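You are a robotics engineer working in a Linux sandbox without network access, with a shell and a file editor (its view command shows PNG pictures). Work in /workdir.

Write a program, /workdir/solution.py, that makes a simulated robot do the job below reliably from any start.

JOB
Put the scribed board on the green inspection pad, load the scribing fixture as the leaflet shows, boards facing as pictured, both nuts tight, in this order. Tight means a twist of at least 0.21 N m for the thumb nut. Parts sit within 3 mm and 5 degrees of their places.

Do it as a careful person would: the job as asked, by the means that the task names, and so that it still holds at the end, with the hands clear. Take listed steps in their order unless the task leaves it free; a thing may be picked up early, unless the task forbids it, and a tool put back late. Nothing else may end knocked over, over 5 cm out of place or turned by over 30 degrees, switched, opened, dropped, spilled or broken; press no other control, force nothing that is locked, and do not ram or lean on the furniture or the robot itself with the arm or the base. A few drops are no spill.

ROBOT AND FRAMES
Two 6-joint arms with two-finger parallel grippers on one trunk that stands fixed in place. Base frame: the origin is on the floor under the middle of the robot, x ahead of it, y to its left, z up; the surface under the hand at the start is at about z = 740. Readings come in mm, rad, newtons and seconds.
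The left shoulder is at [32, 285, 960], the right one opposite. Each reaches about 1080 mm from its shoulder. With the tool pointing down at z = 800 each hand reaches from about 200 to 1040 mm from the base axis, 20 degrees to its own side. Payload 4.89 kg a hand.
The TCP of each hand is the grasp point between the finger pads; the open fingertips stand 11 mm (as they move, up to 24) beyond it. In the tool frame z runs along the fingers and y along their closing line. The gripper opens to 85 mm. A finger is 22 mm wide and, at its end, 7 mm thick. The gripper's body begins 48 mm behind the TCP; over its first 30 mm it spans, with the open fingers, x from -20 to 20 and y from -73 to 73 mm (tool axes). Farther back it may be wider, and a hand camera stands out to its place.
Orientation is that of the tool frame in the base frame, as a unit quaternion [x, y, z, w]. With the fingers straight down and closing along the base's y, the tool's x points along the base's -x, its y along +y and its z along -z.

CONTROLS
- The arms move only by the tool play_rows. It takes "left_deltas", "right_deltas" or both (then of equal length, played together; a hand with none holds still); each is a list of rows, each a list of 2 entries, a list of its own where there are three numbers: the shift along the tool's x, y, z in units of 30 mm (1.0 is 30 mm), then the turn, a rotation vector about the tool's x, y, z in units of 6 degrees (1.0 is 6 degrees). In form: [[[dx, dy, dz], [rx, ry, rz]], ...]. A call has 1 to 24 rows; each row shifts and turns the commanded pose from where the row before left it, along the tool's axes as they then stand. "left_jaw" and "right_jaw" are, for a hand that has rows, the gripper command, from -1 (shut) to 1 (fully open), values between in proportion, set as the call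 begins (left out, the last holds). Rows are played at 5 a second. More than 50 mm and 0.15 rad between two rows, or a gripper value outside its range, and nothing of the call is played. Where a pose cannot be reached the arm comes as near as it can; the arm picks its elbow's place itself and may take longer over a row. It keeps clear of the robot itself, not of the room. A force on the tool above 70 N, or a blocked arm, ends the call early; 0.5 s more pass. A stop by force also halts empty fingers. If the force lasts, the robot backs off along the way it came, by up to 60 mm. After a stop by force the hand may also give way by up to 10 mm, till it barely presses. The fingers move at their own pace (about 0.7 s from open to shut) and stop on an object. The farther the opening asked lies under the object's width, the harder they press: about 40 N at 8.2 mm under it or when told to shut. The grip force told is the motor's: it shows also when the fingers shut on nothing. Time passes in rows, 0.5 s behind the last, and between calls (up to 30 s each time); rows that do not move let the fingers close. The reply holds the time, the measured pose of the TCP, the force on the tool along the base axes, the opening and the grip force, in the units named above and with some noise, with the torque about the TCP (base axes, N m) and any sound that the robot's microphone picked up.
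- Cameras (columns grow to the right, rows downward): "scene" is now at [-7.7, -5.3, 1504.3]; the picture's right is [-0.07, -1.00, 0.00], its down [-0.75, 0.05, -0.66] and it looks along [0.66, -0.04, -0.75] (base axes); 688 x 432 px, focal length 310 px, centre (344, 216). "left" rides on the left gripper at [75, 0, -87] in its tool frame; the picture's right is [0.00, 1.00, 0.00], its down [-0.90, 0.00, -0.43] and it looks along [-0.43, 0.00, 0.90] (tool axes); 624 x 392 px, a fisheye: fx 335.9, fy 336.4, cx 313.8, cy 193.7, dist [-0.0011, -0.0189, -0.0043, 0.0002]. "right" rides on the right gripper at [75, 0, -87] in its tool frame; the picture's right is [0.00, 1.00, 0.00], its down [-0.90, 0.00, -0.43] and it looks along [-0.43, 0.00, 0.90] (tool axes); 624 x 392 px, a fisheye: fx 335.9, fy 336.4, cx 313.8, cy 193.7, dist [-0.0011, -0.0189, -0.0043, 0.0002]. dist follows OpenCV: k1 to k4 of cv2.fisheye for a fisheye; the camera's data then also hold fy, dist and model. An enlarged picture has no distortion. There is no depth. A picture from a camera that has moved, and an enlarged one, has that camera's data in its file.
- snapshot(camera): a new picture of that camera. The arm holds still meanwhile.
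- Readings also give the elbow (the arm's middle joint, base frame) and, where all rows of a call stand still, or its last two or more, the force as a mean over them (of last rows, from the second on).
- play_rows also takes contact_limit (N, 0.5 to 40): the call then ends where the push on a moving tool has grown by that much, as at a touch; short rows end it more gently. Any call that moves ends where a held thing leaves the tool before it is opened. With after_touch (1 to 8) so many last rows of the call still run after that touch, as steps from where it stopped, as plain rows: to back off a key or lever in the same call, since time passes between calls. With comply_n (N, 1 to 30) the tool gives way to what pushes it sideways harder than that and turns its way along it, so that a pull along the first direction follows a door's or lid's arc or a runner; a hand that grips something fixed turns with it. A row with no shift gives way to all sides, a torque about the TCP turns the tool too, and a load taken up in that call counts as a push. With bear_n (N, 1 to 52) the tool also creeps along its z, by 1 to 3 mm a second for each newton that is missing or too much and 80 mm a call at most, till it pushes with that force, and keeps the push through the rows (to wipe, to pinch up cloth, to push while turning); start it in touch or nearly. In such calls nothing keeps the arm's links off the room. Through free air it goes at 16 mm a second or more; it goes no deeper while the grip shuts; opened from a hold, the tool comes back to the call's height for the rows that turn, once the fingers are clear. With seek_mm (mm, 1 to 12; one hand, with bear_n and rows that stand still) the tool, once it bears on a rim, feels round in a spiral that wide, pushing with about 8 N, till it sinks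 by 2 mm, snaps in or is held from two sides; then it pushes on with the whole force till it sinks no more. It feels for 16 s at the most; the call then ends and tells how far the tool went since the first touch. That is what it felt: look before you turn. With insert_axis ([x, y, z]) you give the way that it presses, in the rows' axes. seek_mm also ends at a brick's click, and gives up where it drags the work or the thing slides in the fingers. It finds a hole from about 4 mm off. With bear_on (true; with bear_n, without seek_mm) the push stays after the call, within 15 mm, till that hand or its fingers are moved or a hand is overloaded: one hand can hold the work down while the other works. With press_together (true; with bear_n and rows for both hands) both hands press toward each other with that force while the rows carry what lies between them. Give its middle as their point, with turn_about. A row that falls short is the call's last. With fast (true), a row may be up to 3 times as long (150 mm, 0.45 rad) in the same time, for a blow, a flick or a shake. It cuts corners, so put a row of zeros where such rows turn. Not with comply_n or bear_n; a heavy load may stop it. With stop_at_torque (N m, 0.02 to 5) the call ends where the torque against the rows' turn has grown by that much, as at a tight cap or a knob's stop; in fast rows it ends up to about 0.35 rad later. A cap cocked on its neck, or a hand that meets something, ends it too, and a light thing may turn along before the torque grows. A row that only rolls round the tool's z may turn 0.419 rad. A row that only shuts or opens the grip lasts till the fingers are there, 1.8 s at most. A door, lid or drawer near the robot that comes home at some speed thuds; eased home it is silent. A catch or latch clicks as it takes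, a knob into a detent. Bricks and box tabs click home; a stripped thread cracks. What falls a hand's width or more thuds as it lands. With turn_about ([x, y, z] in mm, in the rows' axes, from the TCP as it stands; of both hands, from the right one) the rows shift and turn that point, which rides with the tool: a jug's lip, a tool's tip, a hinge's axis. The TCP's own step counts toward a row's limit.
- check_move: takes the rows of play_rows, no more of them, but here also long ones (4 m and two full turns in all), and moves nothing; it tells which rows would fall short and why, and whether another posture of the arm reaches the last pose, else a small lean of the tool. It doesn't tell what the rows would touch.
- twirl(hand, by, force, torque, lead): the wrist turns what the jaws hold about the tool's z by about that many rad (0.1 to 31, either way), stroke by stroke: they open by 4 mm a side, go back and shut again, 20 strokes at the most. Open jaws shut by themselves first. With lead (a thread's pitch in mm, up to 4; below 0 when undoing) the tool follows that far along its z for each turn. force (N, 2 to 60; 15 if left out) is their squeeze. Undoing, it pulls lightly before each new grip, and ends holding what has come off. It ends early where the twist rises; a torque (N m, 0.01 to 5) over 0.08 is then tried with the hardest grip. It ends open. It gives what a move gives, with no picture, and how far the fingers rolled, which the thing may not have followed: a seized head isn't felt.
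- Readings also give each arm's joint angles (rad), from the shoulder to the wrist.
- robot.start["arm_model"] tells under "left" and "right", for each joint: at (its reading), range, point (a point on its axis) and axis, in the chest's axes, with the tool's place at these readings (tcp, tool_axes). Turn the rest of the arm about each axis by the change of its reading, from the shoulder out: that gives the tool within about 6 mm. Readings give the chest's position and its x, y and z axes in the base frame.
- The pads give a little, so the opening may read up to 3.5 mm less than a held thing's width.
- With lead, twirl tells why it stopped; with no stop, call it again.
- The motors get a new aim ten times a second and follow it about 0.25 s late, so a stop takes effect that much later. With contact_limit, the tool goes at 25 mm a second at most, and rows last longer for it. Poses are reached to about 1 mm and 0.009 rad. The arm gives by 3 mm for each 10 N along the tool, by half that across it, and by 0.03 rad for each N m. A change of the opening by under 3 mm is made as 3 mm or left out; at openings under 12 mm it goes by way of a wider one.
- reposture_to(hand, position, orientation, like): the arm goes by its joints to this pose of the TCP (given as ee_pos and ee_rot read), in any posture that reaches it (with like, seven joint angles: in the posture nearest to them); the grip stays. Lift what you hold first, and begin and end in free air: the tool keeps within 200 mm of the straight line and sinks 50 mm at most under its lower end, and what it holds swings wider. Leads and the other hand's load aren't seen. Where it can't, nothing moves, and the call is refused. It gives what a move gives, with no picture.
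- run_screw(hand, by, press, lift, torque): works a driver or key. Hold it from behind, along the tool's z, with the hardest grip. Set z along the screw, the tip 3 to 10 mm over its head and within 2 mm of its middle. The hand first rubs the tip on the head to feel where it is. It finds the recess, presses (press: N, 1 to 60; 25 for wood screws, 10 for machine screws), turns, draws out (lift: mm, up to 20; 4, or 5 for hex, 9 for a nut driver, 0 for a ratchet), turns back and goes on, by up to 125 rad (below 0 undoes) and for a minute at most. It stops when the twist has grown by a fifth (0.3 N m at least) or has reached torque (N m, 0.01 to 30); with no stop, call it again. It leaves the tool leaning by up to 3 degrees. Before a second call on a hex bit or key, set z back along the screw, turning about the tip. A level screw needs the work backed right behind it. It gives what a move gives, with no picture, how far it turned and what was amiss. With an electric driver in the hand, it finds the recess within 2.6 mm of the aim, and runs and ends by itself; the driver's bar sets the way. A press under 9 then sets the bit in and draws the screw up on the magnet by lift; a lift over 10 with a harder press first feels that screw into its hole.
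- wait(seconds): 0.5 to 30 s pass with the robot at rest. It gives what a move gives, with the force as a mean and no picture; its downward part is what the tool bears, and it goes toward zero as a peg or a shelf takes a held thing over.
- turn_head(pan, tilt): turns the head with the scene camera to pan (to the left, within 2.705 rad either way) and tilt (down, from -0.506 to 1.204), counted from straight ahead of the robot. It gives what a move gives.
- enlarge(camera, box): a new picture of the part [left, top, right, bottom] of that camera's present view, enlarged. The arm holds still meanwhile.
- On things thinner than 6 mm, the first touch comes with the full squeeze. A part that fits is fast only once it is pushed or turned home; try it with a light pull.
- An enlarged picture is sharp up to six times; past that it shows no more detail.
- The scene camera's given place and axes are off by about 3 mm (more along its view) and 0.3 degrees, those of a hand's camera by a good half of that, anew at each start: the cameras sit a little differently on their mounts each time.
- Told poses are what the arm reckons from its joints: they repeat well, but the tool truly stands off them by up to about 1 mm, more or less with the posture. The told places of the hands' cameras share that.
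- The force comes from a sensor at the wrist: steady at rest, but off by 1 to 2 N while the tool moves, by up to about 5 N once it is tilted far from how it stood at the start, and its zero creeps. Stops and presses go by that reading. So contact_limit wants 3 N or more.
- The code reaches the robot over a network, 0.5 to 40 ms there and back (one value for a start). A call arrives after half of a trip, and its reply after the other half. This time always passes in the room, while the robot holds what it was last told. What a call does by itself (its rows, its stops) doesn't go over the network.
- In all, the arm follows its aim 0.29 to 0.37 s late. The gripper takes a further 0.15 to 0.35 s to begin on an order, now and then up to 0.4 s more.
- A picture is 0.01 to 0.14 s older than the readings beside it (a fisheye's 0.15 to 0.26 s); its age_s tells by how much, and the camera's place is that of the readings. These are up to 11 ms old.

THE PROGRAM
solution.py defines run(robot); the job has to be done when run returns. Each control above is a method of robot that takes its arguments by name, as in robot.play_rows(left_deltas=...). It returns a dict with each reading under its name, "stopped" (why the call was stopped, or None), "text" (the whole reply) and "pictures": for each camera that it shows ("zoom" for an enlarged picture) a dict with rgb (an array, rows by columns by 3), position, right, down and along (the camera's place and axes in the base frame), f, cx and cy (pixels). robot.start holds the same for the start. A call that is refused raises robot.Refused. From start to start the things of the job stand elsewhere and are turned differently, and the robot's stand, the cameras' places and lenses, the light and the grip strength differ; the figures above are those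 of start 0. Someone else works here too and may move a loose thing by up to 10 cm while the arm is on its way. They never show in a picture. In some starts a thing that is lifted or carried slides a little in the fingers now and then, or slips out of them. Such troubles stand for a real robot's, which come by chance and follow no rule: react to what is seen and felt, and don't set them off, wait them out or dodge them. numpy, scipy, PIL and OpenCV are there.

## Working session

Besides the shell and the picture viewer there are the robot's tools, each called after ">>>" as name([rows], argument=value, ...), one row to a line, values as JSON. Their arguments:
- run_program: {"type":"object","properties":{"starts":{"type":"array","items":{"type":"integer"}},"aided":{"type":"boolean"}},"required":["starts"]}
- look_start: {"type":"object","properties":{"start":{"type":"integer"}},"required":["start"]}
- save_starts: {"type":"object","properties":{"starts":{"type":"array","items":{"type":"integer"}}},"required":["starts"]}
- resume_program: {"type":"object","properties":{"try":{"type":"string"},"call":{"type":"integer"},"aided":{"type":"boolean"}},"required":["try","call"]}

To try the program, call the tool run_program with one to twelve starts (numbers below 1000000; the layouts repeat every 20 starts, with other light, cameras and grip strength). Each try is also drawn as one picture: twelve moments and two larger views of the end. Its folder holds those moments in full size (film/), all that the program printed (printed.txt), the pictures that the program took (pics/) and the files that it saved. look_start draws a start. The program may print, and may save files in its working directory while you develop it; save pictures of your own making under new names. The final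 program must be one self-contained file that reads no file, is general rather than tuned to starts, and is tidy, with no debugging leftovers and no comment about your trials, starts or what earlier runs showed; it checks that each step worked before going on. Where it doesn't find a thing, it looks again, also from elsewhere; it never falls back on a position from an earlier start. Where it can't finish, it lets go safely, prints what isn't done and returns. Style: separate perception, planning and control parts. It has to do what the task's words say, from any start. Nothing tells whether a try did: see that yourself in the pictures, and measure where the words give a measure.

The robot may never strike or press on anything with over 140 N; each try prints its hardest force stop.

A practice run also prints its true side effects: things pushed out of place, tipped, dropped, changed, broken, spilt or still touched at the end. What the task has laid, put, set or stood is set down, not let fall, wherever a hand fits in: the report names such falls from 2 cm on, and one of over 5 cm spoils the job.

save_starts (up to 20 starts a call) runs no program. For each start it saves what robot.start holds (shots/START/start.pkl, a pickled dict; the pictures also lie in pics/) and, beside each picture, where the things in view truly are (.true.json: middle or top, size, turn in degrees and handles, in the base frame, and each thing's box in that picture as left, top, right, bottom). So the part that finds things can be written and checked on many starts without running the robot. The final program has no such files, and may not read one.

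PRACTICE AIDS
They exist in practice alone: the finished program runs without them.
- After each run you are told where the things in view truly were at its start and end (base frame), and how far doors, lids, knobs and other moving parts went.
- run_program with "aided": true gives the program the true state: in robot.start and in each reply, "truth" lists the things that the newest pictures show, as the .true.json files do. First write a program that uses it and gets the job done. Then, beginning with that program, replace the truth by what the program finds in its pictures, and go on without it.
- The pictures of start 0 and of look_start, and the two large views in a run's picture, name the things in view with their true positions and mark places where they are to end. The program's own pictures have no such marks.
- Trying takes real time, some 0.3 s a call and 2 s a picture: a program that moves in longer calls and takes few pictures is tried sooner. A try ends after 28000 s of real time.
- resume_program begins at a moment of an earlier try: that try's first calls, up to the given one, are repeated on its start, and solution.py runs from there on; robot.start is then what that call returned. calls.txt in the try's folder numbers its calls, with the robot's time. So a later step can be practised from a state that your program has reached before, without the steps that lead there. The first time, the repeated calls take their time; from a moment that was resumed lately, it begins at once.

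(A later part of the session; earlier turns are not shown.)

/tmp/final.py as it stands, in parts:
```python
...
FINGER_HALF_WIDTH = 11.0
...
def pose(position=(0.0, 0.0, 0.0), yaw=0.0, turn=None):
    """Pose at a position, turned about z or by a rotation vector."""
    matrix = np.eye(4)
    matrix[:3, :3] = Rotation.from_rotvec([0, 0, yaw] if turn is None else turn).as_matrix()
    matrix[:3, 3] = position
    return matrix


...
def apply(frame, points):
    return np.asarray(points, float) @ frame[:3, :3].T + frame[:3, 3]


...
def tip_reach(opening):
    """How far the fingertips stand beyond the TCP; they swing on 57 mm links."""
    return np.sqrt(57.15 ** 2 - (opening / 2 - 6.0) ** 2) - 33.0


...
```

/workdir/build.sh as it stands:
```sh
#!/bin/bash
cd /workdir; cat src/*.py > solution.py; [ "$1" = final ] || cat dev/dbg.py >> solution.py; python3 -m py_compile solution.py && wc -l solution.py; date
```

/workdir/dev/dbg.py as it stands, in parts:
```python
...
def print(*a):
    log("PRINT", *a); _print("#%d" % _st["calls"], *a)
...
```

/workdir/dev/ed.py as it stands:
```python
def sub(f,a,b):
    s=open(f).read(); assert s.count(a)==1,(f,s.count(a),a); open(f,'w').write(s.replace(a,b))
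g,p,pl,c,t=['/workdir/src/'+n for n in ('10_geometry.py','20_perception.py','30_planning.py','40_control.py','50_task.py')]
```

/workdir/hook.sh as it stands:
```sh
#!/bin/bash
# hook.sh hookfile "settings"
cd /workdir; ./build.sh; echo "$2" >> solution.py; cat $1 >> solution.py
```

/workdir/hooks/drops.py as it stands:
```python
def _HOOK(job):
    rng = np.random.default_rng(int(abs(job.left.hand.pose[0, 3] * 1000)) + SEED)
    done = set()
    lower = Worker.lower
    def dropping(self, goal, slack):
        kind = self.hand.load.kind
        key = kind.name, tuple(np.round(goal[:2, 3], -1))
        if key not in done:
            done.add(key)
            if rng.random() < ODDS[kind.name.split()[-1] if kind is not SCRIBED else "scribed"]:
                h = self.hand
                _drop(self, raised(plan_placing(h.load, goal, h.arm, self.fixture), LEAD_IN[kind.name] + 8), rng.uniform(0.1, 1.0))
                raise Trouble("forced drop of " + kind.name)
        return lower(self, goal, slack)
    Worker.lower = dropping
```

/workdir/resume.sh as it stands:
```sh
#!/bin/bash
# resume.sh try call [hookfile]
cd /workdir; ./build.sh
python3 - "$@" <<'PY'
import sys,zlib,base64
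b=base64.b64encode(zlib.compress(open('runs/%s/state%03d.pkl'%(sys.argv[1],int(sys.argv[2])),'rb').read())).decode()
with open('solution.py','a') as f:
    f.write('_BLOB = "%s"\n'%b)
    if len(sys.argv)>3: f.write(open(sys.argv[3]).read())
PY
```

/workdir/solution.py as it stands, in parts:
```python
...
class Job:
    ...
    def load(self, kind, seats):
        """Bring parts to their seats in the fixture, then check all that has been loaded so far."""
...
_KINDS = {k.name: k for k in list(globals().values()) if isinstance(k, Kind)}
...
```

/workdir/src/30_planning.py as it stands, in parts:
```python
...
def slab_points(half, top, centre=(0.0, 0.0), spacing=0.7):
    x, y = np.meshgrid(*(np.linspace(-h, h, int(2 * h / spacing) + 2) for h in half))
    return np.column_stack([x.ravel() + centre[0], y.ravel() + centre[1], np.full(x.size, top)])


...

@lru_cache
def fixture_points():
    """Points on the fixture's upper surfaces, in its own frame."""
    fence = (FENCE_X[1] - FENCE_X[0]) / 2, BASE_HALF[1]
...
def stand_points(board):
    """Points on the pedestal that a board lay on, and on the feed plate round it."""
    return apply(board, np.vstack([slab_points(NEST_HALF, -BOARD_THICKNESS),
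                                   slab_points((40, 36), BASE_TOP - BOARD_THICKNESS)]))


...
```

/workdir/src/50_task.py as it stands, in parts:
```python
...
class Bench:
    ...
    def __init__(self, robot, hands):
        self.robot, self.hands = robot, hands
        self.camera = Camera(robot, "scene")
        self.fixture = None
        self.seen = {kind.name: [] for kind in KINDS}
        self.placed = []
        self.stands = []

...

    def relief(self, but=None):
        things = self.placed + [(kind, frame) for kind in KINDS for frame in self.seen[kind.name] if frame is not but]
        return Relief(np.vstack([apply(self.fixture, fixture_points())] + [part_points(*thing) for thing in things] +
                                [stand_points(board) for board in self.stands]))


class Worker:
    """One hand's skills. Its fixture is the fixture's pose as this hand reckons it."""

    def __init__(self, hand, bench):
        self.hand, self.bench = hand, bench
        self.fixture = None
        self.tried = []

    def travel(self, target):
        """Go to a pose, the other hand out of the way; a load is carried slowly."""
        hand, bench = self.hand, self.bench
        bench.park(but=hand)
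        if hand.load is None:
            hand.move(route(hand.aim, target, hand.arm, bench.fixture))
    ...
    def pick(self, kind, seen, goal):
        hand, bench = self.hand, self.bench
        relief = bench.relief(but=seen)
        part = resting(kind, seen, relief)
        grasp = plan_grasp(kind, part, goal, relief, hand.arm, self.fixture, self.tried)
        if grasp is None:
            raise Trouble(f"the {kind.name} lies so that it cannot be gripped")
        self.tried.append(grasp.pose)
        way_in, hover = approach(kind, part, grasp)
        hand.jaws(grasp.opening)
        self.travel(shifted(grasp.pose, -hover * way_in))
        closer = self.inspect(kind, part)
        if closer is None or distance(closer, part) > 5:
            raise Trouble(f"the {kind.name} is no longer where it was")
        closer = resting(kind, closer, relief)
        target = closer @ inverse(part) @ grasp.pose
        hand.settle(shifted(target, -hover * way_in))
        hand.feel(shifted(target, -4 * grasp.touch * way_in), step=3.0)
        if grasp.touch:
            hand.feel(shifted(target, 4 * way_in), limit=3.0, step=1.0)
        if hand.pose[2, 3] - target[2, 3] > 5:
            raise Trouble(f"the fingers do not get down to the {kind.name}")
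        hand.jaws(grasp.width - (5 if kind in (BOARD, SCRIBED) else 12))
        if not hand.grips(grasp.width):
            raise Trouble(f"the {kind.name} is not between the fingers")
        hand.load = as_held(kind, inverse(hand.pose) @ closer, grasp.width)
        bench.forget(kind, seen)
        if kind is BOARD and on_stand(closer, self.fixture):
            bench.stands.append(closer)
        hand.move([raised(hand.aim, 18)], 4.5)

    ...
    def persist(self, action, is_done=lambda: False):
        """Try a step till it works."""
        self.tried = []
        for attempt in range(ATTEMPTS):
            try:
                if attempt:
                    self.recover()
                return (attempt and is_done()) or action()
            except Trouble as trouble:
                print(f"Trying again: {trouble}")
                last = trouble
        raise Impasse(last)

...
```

>>> run_program(starts=[1,7,12,15], aided=true)

```text
start 1: the program ran to its end; ended at 1568 s after 931 calls; force stops 0; side effects: none; picture: runs/039_start1/film.png
truly, at the start (base frame, mm): scribed board middle [679.0, 30.0, 765.0], turned -90.0 degrees; green inspection pad top [565.0, 30.0, 742.0], turned 90.0 degrees; small copper board middle [682.0, 364.0, 759.0], turned -91.0 degrees; small copper board middle [679.0, 300.0, 759.0], turned 85.0 degrees; small copper board middle [676.0, 236.0, 759.0], turned -96.0 degrees; small copper board middle [610.0, 368.0, 759.0], turned 90.0 degrees; small copper board middle [607.0, 304.0, 759.0], turned -92.0 degrees; small copper board middle [604.0, 240.0, 759.0], turned 84.0 degrees; window mask middle [792.0, -339.0, 755.0], turned 109.0 degrees; locating pin middle [447.0, -150.0, 766.0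], turned 115.0 degrees; locating pin middle [466.0, -190.0, 766.0], turned 115.0 degrees; thumb nut middle [691.0, -157.0, 747.0], turned -71.0 degrees; thumb nut middle [751.0, -146.0, 747.0], turned -94.0 degrees; feed plate middle [643.0, 302.0, 749.0], turned -93.0 degrees; pin holder middle [478.0, -215.0, 748.0], turned -65.0 degrees
truly, at the end (base frame, mm): scribed board middle [564.0, 29.0, 743.0], turned -90.0 degrees; green inspection pad top [565.0, 30.0, 742.0], turned 90.0 degrees; small copper board middle [751.0, 30.0, 765.0], turned -90.0 degrees; small copper board middle [679.0, 94.0, 765.0], turned -90.0 degrees; small copper board middle [679.0, 30.0, 765.0], turned -90.0 degrees; small copper board middle [679.0, -34.0, 765.0], turned -90.0 degrees; small copper board middle [751.0, -34.0, 765.0], turned -90.0 degrees; small copper board middle [751.0, 94.0, 765.0], turned -90.0 degrees; window mask middle [715.0, 30.0, 780.0], turned 90.0 degrees; locating pin middle [767.0, -83.0, 776.0], turned 115.0 degrees; locating pin middle [663.0, 143.0, 776.0], turned 115.0 degrees; thumb nut middle [715.0, -83.0, 779.0], turned -173.0 degrees; thumb nut middle [715.0, 143.0, 779.0], turned -113.0 degrees; pin holder middle [478.0, -215.0, 748.0], turned -65.0 degrees; feed plate middle [643.0, 307.0, 749.0], turned -92.0 degrees
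#88 Trying again: the scribed board is not held as it should be
#147 Trying again: the copper board is not between the fingers
#170 Trying again: the copper board is not between the fingers
#193 Trying again: the copper board is not between the fingers
#214 Trying again: the copper board is not between the fingers
#263 Trying again: the copper board is not between the fingers
#286 Trying again: the copper board is not between the fingers
#343 Trying again: the copper board is not between the fingers
#366 Trying again: the copper board is not between the fingers
#416 Trying again: the copper board is not between the fingers
#438 Trying again: the copper board is not between the fingers
#458 Trying again: the copper board is not between the fingers
#517 Trying again: the copper board is not between the fingers
#538 Trying again: the copper board is not between the fingers
#596 Trying again: the copper board is not between the fingers
#616 Trying again: the copper board is not between the fingers

start 7: the program ran to its end; ended at 1949 s after 1091 calls; force stops 0; side effects: none; picture: runs/039_start7/film.png
truly, at the start (base frame, mm): scribed board middle [679.0, 80.0, 765.0], turned -90.0 degrees; green inspection pad top [565.0, 80.0, 742.0], turned 90.0 degrees; small copper board middle [621.0, 441.0, 759.0], turned -62.0 degrees; small copper board middle [649.0, 384.0, 759.0], turned 114.0 degrees; small copper board middle [677.0, 326.0, 759.0], turned -67.0 degrees; small copper board middle [556.0, 410.0, 759.0], turned 119.0 degrees; small copper board middle [584.0, 352.0, 759.0], turned -63.0 degrees; small copper board middle [612.0, 295.0, 759.0], turned 113.0 degrees; window mask middle [805.0, -306.0, 755.0], turned 90.0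 degrees; locating pin middle [522.0, -81.0, 766.0], turned 75.0 degrees; locating pin middle [511.0, -125.0, 766.0], turned 75.0 degrees; thumb nut middle [694.0, -78.0, 747.0], turned -117.0 degrees; thumb nut middle [673.0, -297.0, 747.0], turned -16.0 degrees; pin holder middle [504.0, -151.0, 748.0], turned -105.0 degrees; feed plate middle [617.0, 368.0, 749.0], turned -64.0 degrees
truly, at the end (base frame, mm): scribed board middle [565.0, 79.0, 743.0], turned -90.0 degrees; green inspection pad top [565.0, 80.0, 742.0], turned 90.0 degrees; small copper board middle [751.0, 80.0, 765.0], turned -90.0 degrees; small copper board middle [679.0, 144.0, 765.0], turned -90.0 degrees; small copper board middle [679.0, 80.0, 765.0], turned -90.0 degrees; small copper board middle [751.0, 16.0, 765.0], turned -90.0 degrees; small copper board middle [751.0, 144.0, 765.0], turned -90.0 degrees; small copper board middle [679.0, 16.0, 765.0], turned -90.0 degrees; window mask middle [715.0, 80.0, 780.0], turned -90.0 degrees; locating pin middle [767.0, -33.0, 776.0], turned 75.0 degrees; locating pin middle [663.0, 193.0, 776.0], turned 75.0 degrees; thumb nut middle [715.0, 193.0, 779.0], turned 30.0 degrees; thumb nut middle [715.0, -33.0, 779.0], turned 151.0 degrees; feed plate middle [617.0, 368.0, 749.0], turned -64.0 degrees
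#79 Trying again: the scribed board is not between the fingers
#100 Trying again: the scribed board is not between the fingers
#156 Trying again: the copper board is not between the fingers
#207 Trying again: the copper board is not between the fingers
#228 Trying again: the copper board is not between the fingers
#276 Trying again: the copper board is not between the fingers
#299 Trying again: the copper board is not between the fingers
#322 Trying again: the copper board is not between the fingers
#343 Trying again: the copper board is not between the fingers
#363 Trying again: the copper board is not between the fingers
#383 Trying again: the copper board is not between the fingers
#434 Trying again: the copper board is not between the fingers
#457 Trying again: the copper board is not between the fingers
#478 Trying again: the copper board is not between the fingers
#498 Trying again: the copper board is not between the fingers
#519 Trying again: the copper board is not between the fingers
#539 Trying again: the copper board is not between the fingers
#560 Trying again: the copper board is not between the fingers
#609 Trying again: the copper board is not between the fingers
#629 Trying again: the copper board is not between the fingers
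#649 Trying again: the copper board is not between the fingers
#670 Trying again: the copper board is not between the fingers
#692 Trying again: the copper board is not between the fingers
#715 Trying again: the copper board is not between the fingers
#772 Trying again: the copper board is not between the fingers

start 12: the program ran to its end; ended at 1028 s after 749 calls; force stops 0; side effects: none; picture: runs/039_start12/film.png
truly, at the start (base frame, mm): scribed board middle [679.0, -20.0, 765.0], turned -90.0 degrees; green inspection pad top [565.0, -20.0, 742.0], turned 90.0 degrees; small copper board middle [658.0, 363.0, 759.0], turned -75.0 degrees; small copper board middle [672.0, 300.0, 759.0], turned 101.0 degrees; small copper board middle [686.0, 238.0, 759.0], turned -80.0 degrees; small copper board middle [588.0, 347.0, 759.0], turned 106.0 degrees; small copper board middle [602.0, 284.0, 759.0], turned -76.0 degrees; small copper board middle [616.0, 222.0, 759.0], turned 100.0 degrees; window mask middle [743.0, -407.0, 755.0], turned -98.0 degrees; locating pin middle [613.0, -246.0, 766.0], turned 89.0 degrees; locating pin middle [612.0, -291.0, 766.0], turned 89.0 degrees; thumb nut middle [786.0, -208.0, 747.0], turned -135.0 degrees; thumb nut middle [516.0, -186.0, 747.0], turned -144.0 degrees; pin holder middle [611.0, -318.0, 748.0], turned -91.0 degrees; feed plate middle [637.0, 292.0, 749.0], turned -77.0 degrees
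truly, at the end (base frame, mm): scribed board middle [565.0, -20.0, 743.0], turned -90.0 degrees; green inspection pad top [565.0, -20.0, 742.0], turned 90.0 degrees; small copper board middle [648.0, 398.0, 749.0], turned -79.0 degrees; small copper board middle [679.0, -84.0, 765.0], turned -90.0 degrees; small copper board middle [679.0, -20.0, 765.0], turned -90.0 degrees; small copper board middle [751.0, -84.0, 765.0], turned -90.0 degrees; small copper board middle [751.0, -20.0, 765.0], turned -90.0 degrees; small copper board middle [751.0, 44.0, 765.0], turned -90.0 degrees; window mask middle [743.0, -407.0, 755.0], turned -98.0 degrees; locating pin middle [613.0, -246.0, 766.0], turned 89.0 degrees; locating pin middle [612.0, -291.0, 766.0], turned 89.0 degrees; thumb nut middle [786.0, -208.0, 747.0], turned -135.0 degrees; thumb nut middle [516.0, -186.0, 747.0], turned -144.0 degrees; pin holder middle [611.0, -318.0, 748.0], turned -91.0 degrees; feed plate middle [636.0, 297.0, 749.0], turned -77.0 degrees
#85 Trying again: the scribed board is not between the fingers
#106 Trying again: the scribed board is not between the fingers
#128 Trying again: the scribed board is not between the fingers
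#184 Trying again: the copper board is not between the fingers
#204 Trying again: the copper board is not between the fingers
#224 Trying again: the copper board is not between the fingers
#276 Trying again: the copper board is not between the fingers
#298 Trying again: the copper board is not between the fingers
#319 Trying again: the copper board is not between the fingers
#372 Trying again: the copper board is not between the fingers
#394 Trying again: the copper board is not between the fingers
#443 Trying again: the copper board is not between the fingers
#492 Trying again: the copper board is not between the fingers
#513 Trying again: the copper board is not between the fingers
#535 Trying again: the copper board is not between the fingers
#558 Trying again: the copper board is not between the fingers
#613 Trying again: the fingers do not get down to the copper board
#631 Trying again: the fingers do not get down to the copper board
#651 Trying again: the fingers do not get down to the copper board
#669 Trying again: the fingers do not get down to the copper board
#688 Trying again: the fingers do not get down to the copper board
#707 Trying again: the fingers do not get down to the copper board
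#729 Trying again: the fingers do not get down to the copper board
#748 Trying again: the fingers do not get down to the copper board
#748 Stopped: the fingers do not get down to the copper board. Not done: six boards in the nests; two pins in the bushes; the mask on the pins; both nuts tight; a last look at the scribed board.

start 15: the program ran to its end; ended at 1668 s after 928 calls; force stops 0; side effects: none; picture: runs/039_start15/film.png
truly, at the start (base frame, mm): scribed board middle [629.0, -20.0, 765.0], turned -90.0 degrees; green inspection pad top [515.0, -20.0, 742.0], turned 90.0 degrees; small copper board middle [639.0, 375.0, 759.0], turned -85.0 degrees; small copper board middle [642.0, 311.0, 759.0], turned 91.0 degrees; small copper board middle [645.0, 248.0, 759.0], turned -90.0 degrees; small copper board middle [567.0, 372.0, 759.0], turned 96.0 degrees; small copper board middle [570.0, 308.0, 759.0], turned -86.0 degrees; small copper board middle [573.0, 244.0, 759.0], turned 90.0 degrees; window mask middle [761.0, -376.0, 755.0], turned -98.0 degrees; locating pin middle [562.0, -221.0, 766.0], turned 84.0 degrees; locating pin middle [558.0, -266.0, 766.0], turned 84.0 degrees; thumb nut middle [490.0, -242.0, 747.0], turned -59.0 degrees; thumb nut middle [585.0, -372.0, 747.0], turned -86.0 degrees; pin holder middle [555.0, -293.0, 748.0], turned -96.0 degrees; feed plate middle [606.0, 310.0, 749.0], turned -87.0 degrees
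truly, at the end (base frame, mm): scribed board middle [514.0, -20.0, 743.0], turned -90.0 degrees; green inspection pad top [515.0, -20.0, 742.0], turned 90.0 degrees; small copper board middle [629.0, -20.0, 765.0], turned -90.0 degrees; small copper board middle [629.0, 44.0, 765.0], turned -90.0 degrees; small copper board middle [701.0, -84.0, 765.0], turned -90.0 degrees; small copper board middle [629.0, -84.0, 765.0], turned -90.0 degrees; small copper board middle [701.0, 44.0, 765.0], turned -90.0 degrees; small copper board middle [701.0, -20.0, 765.0], turned -90.0 degrees; window mask middle [665.0, -20.0, 780.0], turned -90.0 degrees; locating pin middle [717.0, -133.0, 776.0], turned 84.0 degrees; locating pin middle [613.0, 93.0, 776.0], turned 80.0 degrees; thumb nut middle [665.0, 93.0, 779.0], turned -165.0 degrees; thumb nut middle [665.0, -133.0, 779.0], turned -160.0 degrees; pin holder middle [555.0, -293.0, 748.0], turned -96.0 degrees; feed plate middle [606.0, 310.0, 749.0], turned -87.0 degrees
#80 Trying again: the scribed board is not between the fingers
#101 Trying again: the scribed board is not between the fingers
#161 Trying again: the copper board is not between the fingers
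#182 Trying again: the copper board is not between the fingers
#256 Trying again: the copper board is not between the fingers
#276 Trying again: the copper board is not between the fingers
#357 Trying again: the copper board is not between the fingers
#378 Trying again: the copper board is not between the fingers
#401 Trying again: the copper board is not between the fingers
#425 Trying again: the left hand did not arrive: stopped in row 13 (left hand): the held thing left the tool; the commanded pose is now the measured one
#477 Trying again: the copper board is not between the fingers
#498 Trying again: the copper board is not between the fingers
#519 Trying again: the copper board is not between the fingers
#566 Trying again: the copper board is not between the fingers
#586 Trying again: the copper board is not between the fingers
```

```bash
cd /workdir && awk -F'[# ]' '$2>=540 && $2<=750' runs/039_start12/log.txt | grep -v "recognise [hmn]" | grep -v "checkpoint\|measure board None" | cut -c1-210 | head -70; python3 - <<'E'
import cv2,numpy as np,glob
fs=sorted(glob.glob('runs/039_start12/d60[0-9]_*board*.jpg')+glob.glob('runs/039_start12/d61[0-2]_*board*.jpg')); print(fs)
ims=[]
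for f in fs[-3:]:
    im=cv2.imread(f); s=min(600/im.shape[1],600/im.shape[0]); im=cv2.resize(im,None,fx=s,fy=s,interpolation=cv2.INTER_AREA)
    c=np.zeros((600,600,3),np.uint8); c[:im.shape[0],:im.shape[1]]=im; cv2.putText(c,f.split('/')[-1],(5,20),0,0.7,(0,255,255),2); ims.append(c)
cv2.imwrite('/tmp/m.png',np.hstack(ims))
E
```

```text
#547 781s recognise board [686. 236.] 120.0 ['[688.26 230.39 758.03|0.7 0.3 11.1] 1.00'] cpu 0.26
#547 781s grasp copper board [688.26 230.39 758.03|0.0 0.0 11.1] -> [693.17 231.36 772.18|0.0 0.0 11.1] dz 14.15 [38.0, 50.0, 0.0] ov -0.0 cpu 0.15
#551 786s measure board [688.47 230.61 758.45|0.5 0.2 11.1] rel [0.24 0.18 0.42|0.5 0.2 -0.0] [1.0] tool [-3.82 0.21 -34.47|0.3 -0.0 -0.1] open 50.0
#556 792s feel False [-0.67 -0.08  0.7 ] [0.2 0.6 0.3]
#558 794s PRINT Trying again: the copper board is not between the fingers
#570 809s recognise board [688. 230.] 120.0 ['[690.63 221.77 755.94|23.6 0.4 12.6] 1.00'] cpu 0.27
#576 813s recognise board [691. 222.] 18 ['[690.91 222.26 755.46|23.3 -0.1 12.7] 1.00'] cpu 0.25
#576 813s grasp copper board [690.91 222.26 755.46|23.3 -0.1 12.7] -> [692.50 215.06 772.60|23.3 -0.1 12.7] dz 17.13 [38.0, 50.0, 1.0] ov -0.0 cpu 0.14
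#580 818s measure board [690.57 222.17 756.40|23.6 -0.1 12.7] rel [-0.35 0.36 0.87|0.4 0.0 -0.0] [1.0] tool [-0.08 0.53 -54.33|0.1 0.2 -0.3] open 50.3
#582 822s feel False [-0.04  0.07 -0.56] [-0.4  0.3 -0.1]
#583 825s feel False [-0.24 -0.31  0.49] [-0.6  0.4  2.3]
#587 830s measure board [689.95 223.25 771.95|21.3 -0.0 13.0] rel [-0.21 -1.01 -1.36|-2.3 0.1 0.3] [1.0, 1.0] tool [0.08 -0.21 -16.35|-2.4 0.3 -0.0] open 38.1
#589 834s measure board [679.13 -18.60 777.54|-0.5 0.0 0.1] rel [0.49 0.45 0.08|-0.8 -0.0 -0.0] [1.0] tool [0.57 0.25 -16.29|-3.2 0.3 -0.0] open 38.1
#593 840s feel True [-0.31  0.02  1.32] [-0.3  0.9  0.7]
#595 841s measure board [678.91 -19.19 764.57|-0.2 0.0 0.1] rel [-0.05 0.02 0.13|0.0 0.1 0.0] [1.0] tool [0.52 0.27 -16.17|-3.2 0.3 0.0] open 38.1
#599 845s measure board [678.91 -19.32 764.40|-0.0 -0.1 0.1] rel [-0.31 -0.14 -0.23|0.0 -0.2 0.0] [1.0] tool [0.44 -1.52 -46.08|-3.0 0.3 0.0] open 48.8
#605 852s recognise board [654. 382.] 120.0 ['[647.49 398.66 748.75|-0.2 0.3 11.0] 1.00'] cpu 0.28
#605 852s grasp copper board [647.49 398.66 748.75|0.0 0.0 11.0] -> [647.49 398.66 762.91|0.0 0.0 11.0] dz 14.15 [38.0, 50.0, 1.0] ov -0.0 cpu 0.05
#609 856s measure board [647.83 399.26 748.80|-0.1 -0.1 11.0] rel [0.45 0.52 0.05|-0.1 -0.1 -0.0] [1.0] tool [0.05 0.70 -35.50|-0.2 -0.2 0.1] open 50.3
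#612 860s feel True [ 0.07  0.44 11.05] [-0.5  0.7  0.7]
#613 861s feel True [-0.03  0.44 19.05] [-0.5  0.1  0.5]
#613 861s PRINT Trying again: the fingers do not get down to the copper board
#625 876s recognise board [647. 399.] 120.0 ['[647.88 398.86 748.16|0.0 -0.0 11.0] 1.00'] cpu 0.28
#625 876s grasp copper board [647.88 398.86 748.16|0.0 0.0 11.0] -> [647.88 398.86 764.81|0.0 0.0 11.0] dz 16.65 [38.0, 50.0, 0.0] ov -0.0 cpu 0.14
#629 880s measure board [647.84 399.15 748.81|-0.1 -0.0 11.0] rel [0.02 0.29 0.65|-0.1 -0.0 -0.0] [1.0] tool [-0.57 0.39 -33.99|0.1 0.0 -0.0] open 50.3
#631 883s feel True [0.46 0.05 5.94] [0.  0.3 1. ]
#631 883s PRINT Trying again: the fingers do not get down to the copper board
#643 898s recognise board [648. 399.] 120.0 ['[647.85 398.87 748.60|0.1 0.0 11.0] 1.00'] cpu 0.26
#643 898s grasp copper board [647.85 398.87 748.60|0.0 0.0 11.0] -> [642.56 397.84 770.78|-0.0 25.0 11.0] dz 22.18 [38.0, 50.0, 1.0] ov -0.0 cpu 0.26
#647 903s measure board [648.06 399.00 748.66|-0.1 -0.0 11.0] rel [0.22 0.08 0.06|-0.1 -0.0 -0.0] [1.0] tool [20.92 0.11 -31.01|-0.2 -25.0 -0.1] open 50.3
#650 906s feel True [ 0.54 -0.16  5.86] [-0.6  0.9  0.2]
#651 908s feel True [ 0.54 -0.16 13.96] [-0.7  0.6  0. ]
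#651 908s PRINT Trying again: the fingers do not get down to the copper board
#663 922s recognise board [648. 399.] 120.0 ['[648.13 398.97 747.49|0.1 -0.4 11.0] 1.00'] cpu 0.27
#663 922s grasp copper board [648.13 398.97 747.49|0.0 0.0 11.0] -> [643.61 398.09 767.67|0.0 -25.0 11.0] dz 20.18 [38.0, 50.0, 0.0] ov -0.0 cpu 0.31
#667 927s measure board [647.76 399.24 748.59|-0.1 -0.1 10.9] rel [-0.31 0.34 1.09|-0.1 -0.1 -0.1] [1.0] tool [-10.63 -0.05 -34.99|-0.2 24.8 0.0] open 50.3
#669 930s feel True [-0.24  0.03 12.03] [0.3 0.1 1.5]
#669 930s PRINT Trying again: the fingers do not get down to the copper board
#681 944s recognise board [648. 399.] 120.0 ['[648.22 398.96 747.48|0.0 -0.4 11.0] 1.00'] cpu 0.27
#681 944s grasp copper board [648.22 398.96 747.48|0.0 0.0 11.0] -> [652.74 399.84 767.66|-0.0 25.0 11.0] dz 20.18 [38.0, 50.0, 0.0] ov -0.0 cpu 0.34
#685 950s measure board [647.99 399.21 749.02|-0.1 -0.1 11.0] rel [-0.18 0.29 1.53|-0.1 -0.1 -0.0] [1.0] tool [10.09 -0.04 -34.98|0.1 -24.9 -0.3] open 50.3
#688 953s feel True [-0.21  0.41 11.41] [-0.7  0.9  0.1]
#688 953s PRINT Trying again: the fingers do not get down to the copper board
#700 968s recognise board [648. 399.] 120.0 ['[647.55 398.76 748.63|0.0 0.2 11.0] 1.00'] cpu 0.26
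#700 968s grasp copper board [647.55 398.76 748.63|0.0 0.0 11.0] -> [647.55 398.76 762.78|0.0 0.0 11.0] dz 14.15 [38.0, 50.0, 1.0] ov -0.0 cpu 0.33
#704 972s measure board [647.73 399.17 748.28|-0.1 -0.0 11.0] rel [0.26 0.37 -0.35|-0.1 -0.0 -0.0] [1.0] tool [0.40 0.26 -34.62|-0.4 -0.0 -0.0] open 50.3
#706 975s feel True [-0.53 -0.37 11.56] [-0.3  0.8  1.1]
#707 976s feel True [-0.53 -0.37 19.56] [-0.5  0.7  1.2]
#707 976s PRINT Trying again: the fingers do not get down to the copper board
#719 990s recognise board [648. 399.] 120.0 ['[647.75 398.80 748.73|0.1 0.1 11.0] 1.00'] cpu 0.26
#719 990s grasp copper board [647.75 398.80 748.73|0.0 0.0 11.0] -> [637.94 396.89 762.89|0.0 0.0 11.0] dz 14.15 [38.0, 50.0, 1.0] ov -0.0 cpu 0.36
#723 995s measure board [647.76 399.14 748.61|-0.1 -0.1 11.0] rel [0.07 0.33 -0.13|-0.1 -0.1 -0.0] [1.0] tool [10.82 0.75 -34.75|0.1 -0.3 0.1] open 50.3
#728 1001s feel True [-0.34 -0.63 11.34] [-0.3  0.6  1.2]
#729 1002s feel True [-0.34 -0.63 19.34] [-0.2  0.6  0.8]
#729 1002s PRINT Trying again: the fingers do not get down to the copper board
#741 1017s recognise board [648. 399.] 120.0 ['[648.00 398.98 748.03|0.1 -0.4 11.0] 1.00'] cpu 0.26
#741 1017s grasp copper board [648.00 398.98 748.03|0.0 0.0 11.0] -> [657.82 400.89 764.68|0.0 0.0 11.0] dz 16.65 [38.0, 50.0, 0.0] ov -0.0 cpu 0.4
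#745 1022s measure board [647.62 399.08 748.69|-0.1 -0.1 11.0] rel [-0.36 0.17 0.66|-0.1 -0.1 -0.0] [1.0] tool [-10.32 1.52 -33.87|0.0 0.2 0.0] open 50.3
#748 1025s feel True [-0.64 -0.08  6.16] [-0.3  0.7  0.7]
#748 1025s PRINT Trying again: the fingers do not get down to the copper board
#748 1025s PRINT Stopped: the fingers do not get down to the copper board. Not done: six boards in the nests; two pins in the bushes; the mask on the pins; both nuts tight; a last look at the scribed board.
['runs/039_start12/d605_r0_board.jpg', 'runs/039_start12/d605_r1_board.jpg', 'runs/039_start12/d609_m_board.jpg']
```

View /tmp/m.png

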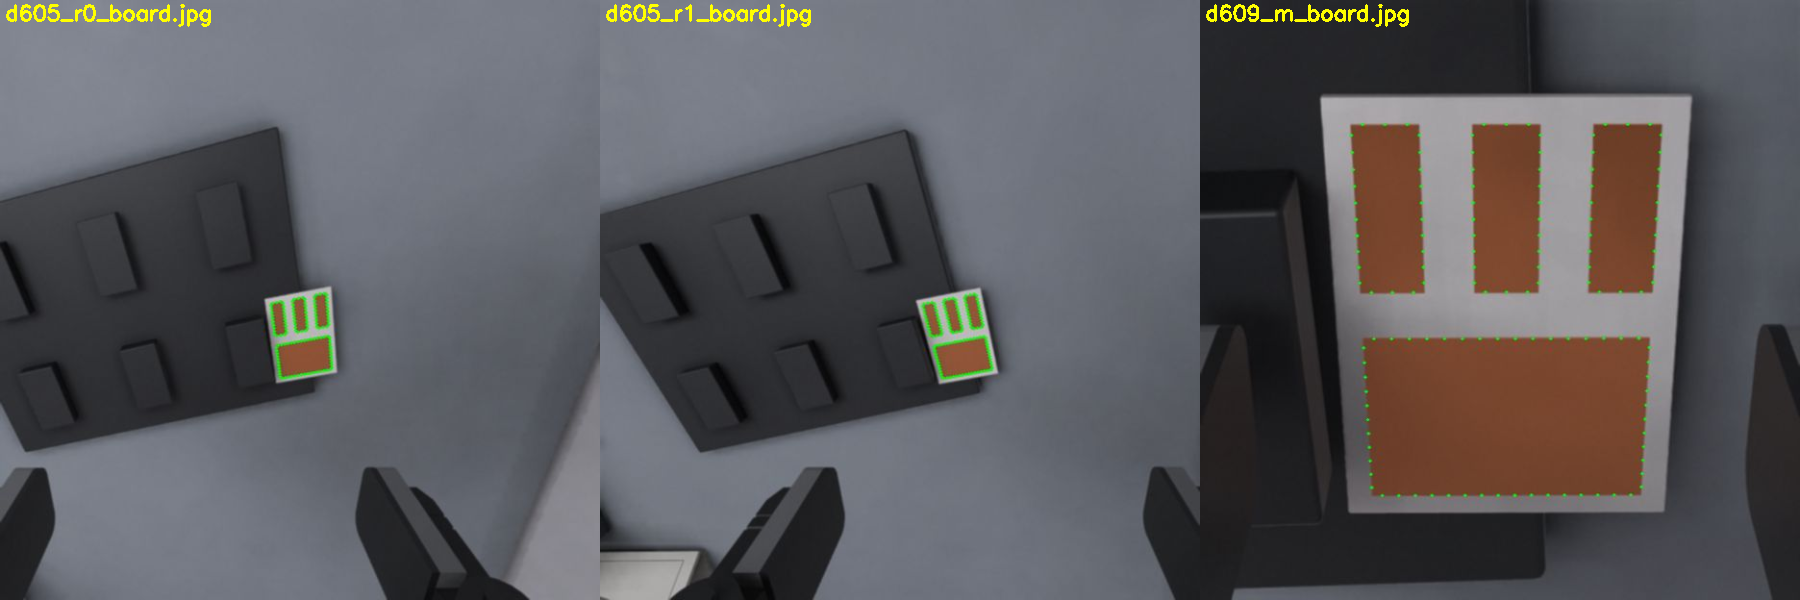

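```bash
cd /workdir && python3 - <<'E'
import sys; sys.path.insert(0,'dev')
from ed import *
sub(pl,'''@lru_cache
def body_points():
''','''def fingertip_points(opening):
    """Points on the end faces of both fingers."""
    return np.vstack([slab_points((FINGER_HALF_WIDTH, 3.5), tip_reach(opening), (0, side * (opening / 2 + 3.5)))
                      for side in (-1, 1)])


@lru_cache
def body_points():
''')
sub(t,'''    def relief(self, but=None):
''','''    def relief(self, but=None, felt=()):
''')
sub(t,'''                                [stand_points(board) for board in self.stands]))
''','''                                [stand_points(board) for board in self.stands] + list(felt)))
''')
sub(t,'''    """One hand's skills. Its fixture is the fixture's pose as this hand reckons it."""
''','''    """One hand's skills. Its fixture is the fixture's pose as this hand reckons it.

    For the present step, tried holds the grasps so far and felt the places where the fingers were stopped.
    """
''')
sub(t,'''        self.fixture = None
        self.tried = []
''','''        self.fixture = None
        self.tried, self.felt = [], []
''')
sub(t,'''        """Try a step till it works."""
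        self.tried = []
''','''        """Try a step till it works."""
        self.tried, self.felt = [], []
''')
sub(t,'''        relief = bench.relief(but=seen)
''','''        relief = bench.relief(but=seen, felt=self.felt)
''')
sub(t,'''        if hand.pose[2, 3] - target[2, 3] > 5:
''','''        if hand.pose[2, 3] - target[2, 3] > 5:
            self.felt.append(apply(hand.pose, fingertip_points(grasp.opening)))
''')
E
ls runs/039_start12/state*.pkl | tail -20 | tr '\n' ' '; grep -n "^59[89] \|^600 " runs/039_start12/calls.txt; cat > hooks/none.py <<'E'
def _HOOK(job):
    job.left.felt, job.right.felt = [], []
E
./resume.sh 039_start12 599 hooks/none.py
```

```text
runs/039_start12/state522.pkl runs/039_start12/state535.pkl runs/039_start12/state543.pkl runs/039_start12/state558.pkl runs/039_start12/state566.pkl runs/039_start12/state599.pkl runs/039_start12/state613.pkl runs/039_start12/state619.pkl runs/039_start12/state631.pkl runs/039_start12/state637.pkl runs/039_start12/state651.pkl runs/039_start12/state657.pkl runs/039_start12/state669.pkl runs/039_start12/state675.pkl runs/039_start12/state688.pkl runs/039_start12/state694.pkl runs/039_start12/state707.pkl runs/039_start12/state713.pkl runs/039_start12/state729.pkl runs/039_start12/state735.pkl 598:598 844.9 s play_rows
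599:599 844.9 s enlarge
600:600 846.4 s play_rows
2173 solution.py
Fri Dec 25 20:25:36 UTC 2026
```

>>> resume_program(try="039_start12", call=599)

```text
start 12: the program ran to its end; ended at 1831 s after 486 calls; force stops 0; side effects: none; picture: runs/040_start12/film.png
truly, at the start (base frame, mm): scribed board middle [679.0, -20.0, 765.0], turned -90.0 degrees; green inspection pad top [565.0, -20.0, 742.0], turned 90.0 degrees; small copper board middle [658.0, 363.0, 759.0], turned -75.0 degrees; small copper board middle [672.0, 300.0, 759.0], turned 101.0 degrees; small copper board middle [686.0, 238.0, 759.0], turned -80.0 degrees; small copper board middle [588.0, 347.0, 759.0], turned 106.0 degrees; small copper board middle [602.0, 284.0, 759.0], turned -76.0 degrees; small copper board middle [616.0, 222.0, 759.0], turned 100.0 degrees; window mask middle [743.0, -407.0, 755.0], turned -98.0 degrees; locating pin middle [613.0, -246.0, 766.0], turned 89.0 degrees; locating pin middle [612.0, -291.0, 766.0], turned 89.0 degrees; thumb nut middle [786.0, -208.0, 747.0], turned -135.0 degrees; thumb nut middle [516.0, -186.0, 747.0], turned -144.0 degrees; pin holder middle [611.0, -318.0, 748.0], turned -91.0 degrees; feed plate middle [637.0, 292.0, 749.0], turned -77.0 degrees
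truly, at the end (base frame, mm): scribed board middle [565.0, -20.0, 743.0], turned -90.0 degrees; green inspection pad top [565.0, -20.0, 742.0], turned 90.0 degrees; small copper board middle [679.0, 44.0, 765.0], turned -90.0 degrees; small copper board middle [679.0, -84.0, 765.0], turned -90.0 degrees; small copper board middle [679.0, -20.0, 765.0], turned -90.0 degrees; small copper board middle [751.0, -84.0, 765.0], turned -90.0 degrees; small copper board middle [751.0, -20.0, 765.0], turned -90.0 degrees; small copper board middle [751.0, 44.0, 765.0], turned -90.0 degrees; window mask middle [715.0, -20.0, 780.0], turned -90.0 degrees; locating pin middle [767.0, -133.0, 776.0], turned 88.0 degrees; locating pin middle [663.0, 93.0, 776.0], turned 78.0 degrees; thumb nut middle [715.0, -133.0, 779.0], turned 120.0 degrees; thumb nut middle [715.0, 93.0, 779.0], turned 110.0 degrees; pin holder middle [611.0, -318.0, 748.0], turned -91.0 degrees; feed plate middle [636.0, 297.0, 749.0], turned -77.0 degrees
#612 Trying again: the fingers do not get down to the copper board
#631 Trying again: the fingers do not get down to the copper board
#649 Trying again: the fingers do not get down to the copper board
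#670 Trying again: the fingers do not get down to the copper board
#690 Trying again: the fingers do not get down to the copper board
#710 Trying again: the fingers do not get down to the copper board
```

```bash
cd /workdir && for s in 1 7 15; do echo == $s; grep -E "measure (pin|nut|mask)" runs/039_start$s/log.txt | grep -E "open (9\.|10\.|13\.|14\.|27\.)" | awk '{printf "%s %s rel z %s; ", $1,$4,$13} END {print ""}' | cut -c1-900; grep -E " wring | press " runs/039_start$s/log.txt | cut -c1-70; done
```

```text
== 1
#678 pin rel z -6.72|0.0; #680 pin rel z -0.13|0.0; #686 pin rel z -0.05|-0.2; #707 pin rel z -6.34|0.0; #709 pin rel z -0.29|0.0; #714 pin rel z 0.37|0.0; #750 mask rel z -6.44|-0.4; #753 mask rel z 0.32|0.2; #761 mask rel z 0.07|-0.0; #794 nut rel z 27.6; #794 nut rel z -2.11|0.0; #796 nut rel z -0.09|-0.2; #801 nut rel z -0.11|-0.2; #861 nut rel z -6.15|-0.9; #863 nut rel z -0.41|0.1; #868 nut rel z -0.23|-0.3; 
#831 1272s wring 0.37 zero 0.0 yaw [-112.0] [-113.0] grip 34.3 [0.18, 
#899 1526s wring 0.37 zero -0.02 yaw [-149.0] [-173.0] grip 34.0 [0.14
#917 1547s wring 0.44 zero -0.01 yaw [-113.0] [-113.0] grip 33.7 [0.08
== 7
#839 pin rel z -6.38|-0.0; #841 pin rel z -0.62|-0.0; #845 pin rel z 0.62|0.0; #868 pin rel z -7.28|-0.0; #870 pin rel z 0.25|-0.1; #875 pin rel z 0.54|-0.0; #911 mask rel z -6.16|0.4; #914 mask rel z -0.22|-0.2; #921 mask rel z 0.09|0.2; #946 nut rel z 0.64|0.0; #948 nut rel z -0.53|0.2; #952 nut rel z 0.05|0.4; #1005 nut rel z -5.70|2.0; #1007 nut rel z -0.38|-0.0; #1012 nut rel z 0.61|0.3; 
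#980 1619s wring 0.39 zero -0.01 yaw [34.0] [32.0] grip 19.3 [0.29, 0.
#1044 1893s wring 0.38 zero 0.01 yaw [158.0] [151.0] grip 20.3 [0.17, 
#1077 1928s wring 0.32 zero 0.01 yaw [32.0] [30.0] grip 19.8 [0.14, 0.
== 15
#650 pin rel z -7.10|0.0; #652 pin rel z 0.43|0.0; #657 pin rel z 0.33|-0.0; #678 pin rel z -6.57|0.0; #680 pin rel z -0.15|0.1; #684 pin rel z 0.32|0.0; #719 mask rel z -5.16|0.3; #722 mask rel z -0.47|-0.2; #729 mask rel z 0.31|0.1; #760 nut rel z 27.6; #760 nut rel z -1.32|-0.0; #762 nut rel z 0.17|-0.1; #766 nut rel z -0.92|-0.3; #831 nut rel z -7.83|-0.9; #833 nut rel z 0.14|-0.0; 
#808 1329s wring 0.28 zero -0.01 yaw [-162.0] [-164.0] grip 20.8 [0.12
#881 1610s wring 0.36 zero -0.03 yaw [-156.0] [-160.0] grip 20.9 [0.06
#914 1647s wring 0.33 zero -0.01 yaw [-164.0] [-165.0] grip 21.5 [0.11
```

```bash
cd /workdir && awk -F'[# ]' '$2>=599 && $2<=800' runs/040_start12/log.txt | grep -E "grasp|feel|PRINT" | cut -c1-200 | head -40
```

```text
#605 852s grasp copper board [647.74 398.78 748.57|0.0 0.0 11.0] -> [647.74 398.78 762.72|0.0 0.0 11.0] dz 14.15 [38.0, 50.0, 1.0] ov -0.0 cpu 0.24
#611 859s feel True [-0.15 -0.15 10.75] [-0.5  0.8  1.1]
#612 860s feel True [-0.15 -0.15 18.75] [-0.4  0.5  0.8]
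#612 860s PRINT Trying again: the fingers do not get down to the copper board
#624 876s grasp copper board [647.96 398.87 747.70|0.0 0.0 11.0] -> [647.96 398.87 764.36|0.0 0.0 11.0] dz 16.65 [38.0, 50.0, 0.0] ov -0.0 cpu 0.26
#631 884s feel True [ 0.68  0.09 12.36] [0.1 0.4 0.1]
#631 884s PRINT Trying again: the fingers do not get down to the copper board
#643 900s grasp copper board [647.22 398.68 749.98|0.0 0.0 11.0] -> [647.22 398.68 764.13|0.0 0.0 11.0] dz 14.15 [38.0, 50.0, 0.0] ov -0.0 cpu 0.23
#649 907s feel True [ 0.63  0.35 15.03] [-0.3  0.1  1. ]
#649 907s PRINT Trying again: the fingers do not get down to the copper board
#661 922s grasp copper board [647.76 398.74 748.24|0.0 0.0 11.0] -> [647.76 398.74 764.89|0.0 0.0 11.0] dz 16.65 [38.0, 50.0, 0.0] ov -0.0 cpu 0.25
#670 932s feel True [ 0.06 -0.77 12.72] [0.1 0.8 0.3]
#670 932s PRINT Trying again: the fingers do not get down to the copper board
#682 948s grasp copper board [647.72 398.80 748.32|0.0 0.0 11.0] -> [647.72 398.80 764.97|0.0 0.0 11.0] dz 16.65 [38.0, 50.0, 0.0] ov -0.0 cpu 0.26
#690 957s feel True [ 0.18 -0.33 12.99] [-0.8  0.7  1.3]
#690 957s PRINT Trying again: the fingers do not get down to the copper board
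#702 972s grasp copper board [647.90 398.81 748.47|0.0 0.0 11.0] -> [647.90 398.81 762.63|0.0 0.0 11.0] dz 14.15 [38.0, 50.0, 1.0] ov 0.03 cpu 0.05
#709 981s feel True [-0.07 -0.07 11.34] [0.  0.6 0.9]
#710 982s feel True [-0.07 -0.07 19.34] [0.3 0.3 0.4]
#710 982s PRINT Trying again: the fingers do not get down to the copper board
#722 996s grasp copper board [647.52 398.74 748.84|0.0 0.0 11.0] -> [648.01 396.24 770.35|0.0 25.0 -79.0] dz 21.51 [54.0, 66.0, 1.0] ov -0.0 cpu 0.45
#730 1008s feel False [-0.04  0.37 -0.02] [-0.5  0.1 -0.5]
#731 1010s feel True [0.26 0.37 1.48] [-0.2  0.3 -0.1]
#739 1024s feel True [0.59 0.29 1.26] [-0.8  0.2  0.5]
#790 1085s grasp locating pin [612.26 -290.60 787.75|0.0 0.0 -0.0] -> [612.26 -290.60 791.89|0.0 0.0 -0.0] dz 4.14 [10.0, 22.0, 0.0] ov -0.0 cpu 0.14
#797 1096s feel False [-0.22  0.78  0.5 ] [ 0.3 -0.6  0.5]
```

```bash
cd /workdir && grep -n "felt" src/*.py; ls runs/040_start12/state6*; cat > /tmp/t.py <<'E'
import sys,os,pickle,zlib,base64,importlib.util,numpy as np
os.chdir('/tmp')
s=importlib.util.spec_from_file_location('m','/workdir/solution.py'); m=importlib.util.module_from_spec(s); sys.modules['m']=m; s.loader.exec_module(m)
class U(pickle.Unpickler):
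    def persistent_load(s,i): return None if i=='robot' else m._KINDS[i]
    def find_class(s,mod,name):
        try: return super().find_class(mod,name)
        except Exception: return getattr(m,name)
import glob
f=sorted(glob.glob('/workdir/runs/040_start12/state6*'))[2]
n,c,st=U(open(f,'rb')).load()
print(f,[ (x.min(0),x.max(0)) for x in st['left']['felt']], len(st['left']['tried']))
E
python3 /tmp/t.py
```

```text
src/40_control.py:136:        """Grip hard and turn by small steps, till the twist is enough; returns the greatest twist felt."""
src/50_task.py:97:    def relief(self, but=None, felt=()):
src/50_task.py:100:                                [stand_points(board) for board in self.stands] + list(felt)))
src/50_task.py:106:    For the present step, tried holds the grasps so far and felt the places where the fingers were stopped.
src/50_task.py:112:        self.tried, self.felt = [], []
src/50_task.py:236:        relief = bench.relief(but=seen, felt=self.felt)
src/50_task.py:255:            self.felt.append(apply(hand.pose, fingertip_points(grasp.opening)))
src/50_task.py:352:        self.tried, self.felt = [], []
runs/040_start12/state612.pkl
runs/040_start12/state618.pkl
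runs/040_start12/state631.pkl
runs/040_start12/state637.pkl
runs/040_start12/state649.pkl
runs/040_start12/state655.pkl
runs/040_start12/state670.pkl
runs/040_start12/state676.pkl
runs/040_start12/state690.pkl
runs/040_start12/state696.pkl
/workdir/runs/040_start12/state631.pkl [(array([631.63, 365.63, 756.85]), array([665.1 , 432.6 , 757.15]))] 1
```

```bash
cd /workdir && ./hook.sh hooks/drops.py "SEED=3; ODDS=dict(scribed=0.6,board=0.35,pin=0.6,mask=0.7,nut=0.6)"
```

```text
2173 solution.py
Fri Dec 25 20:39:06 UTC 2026
```

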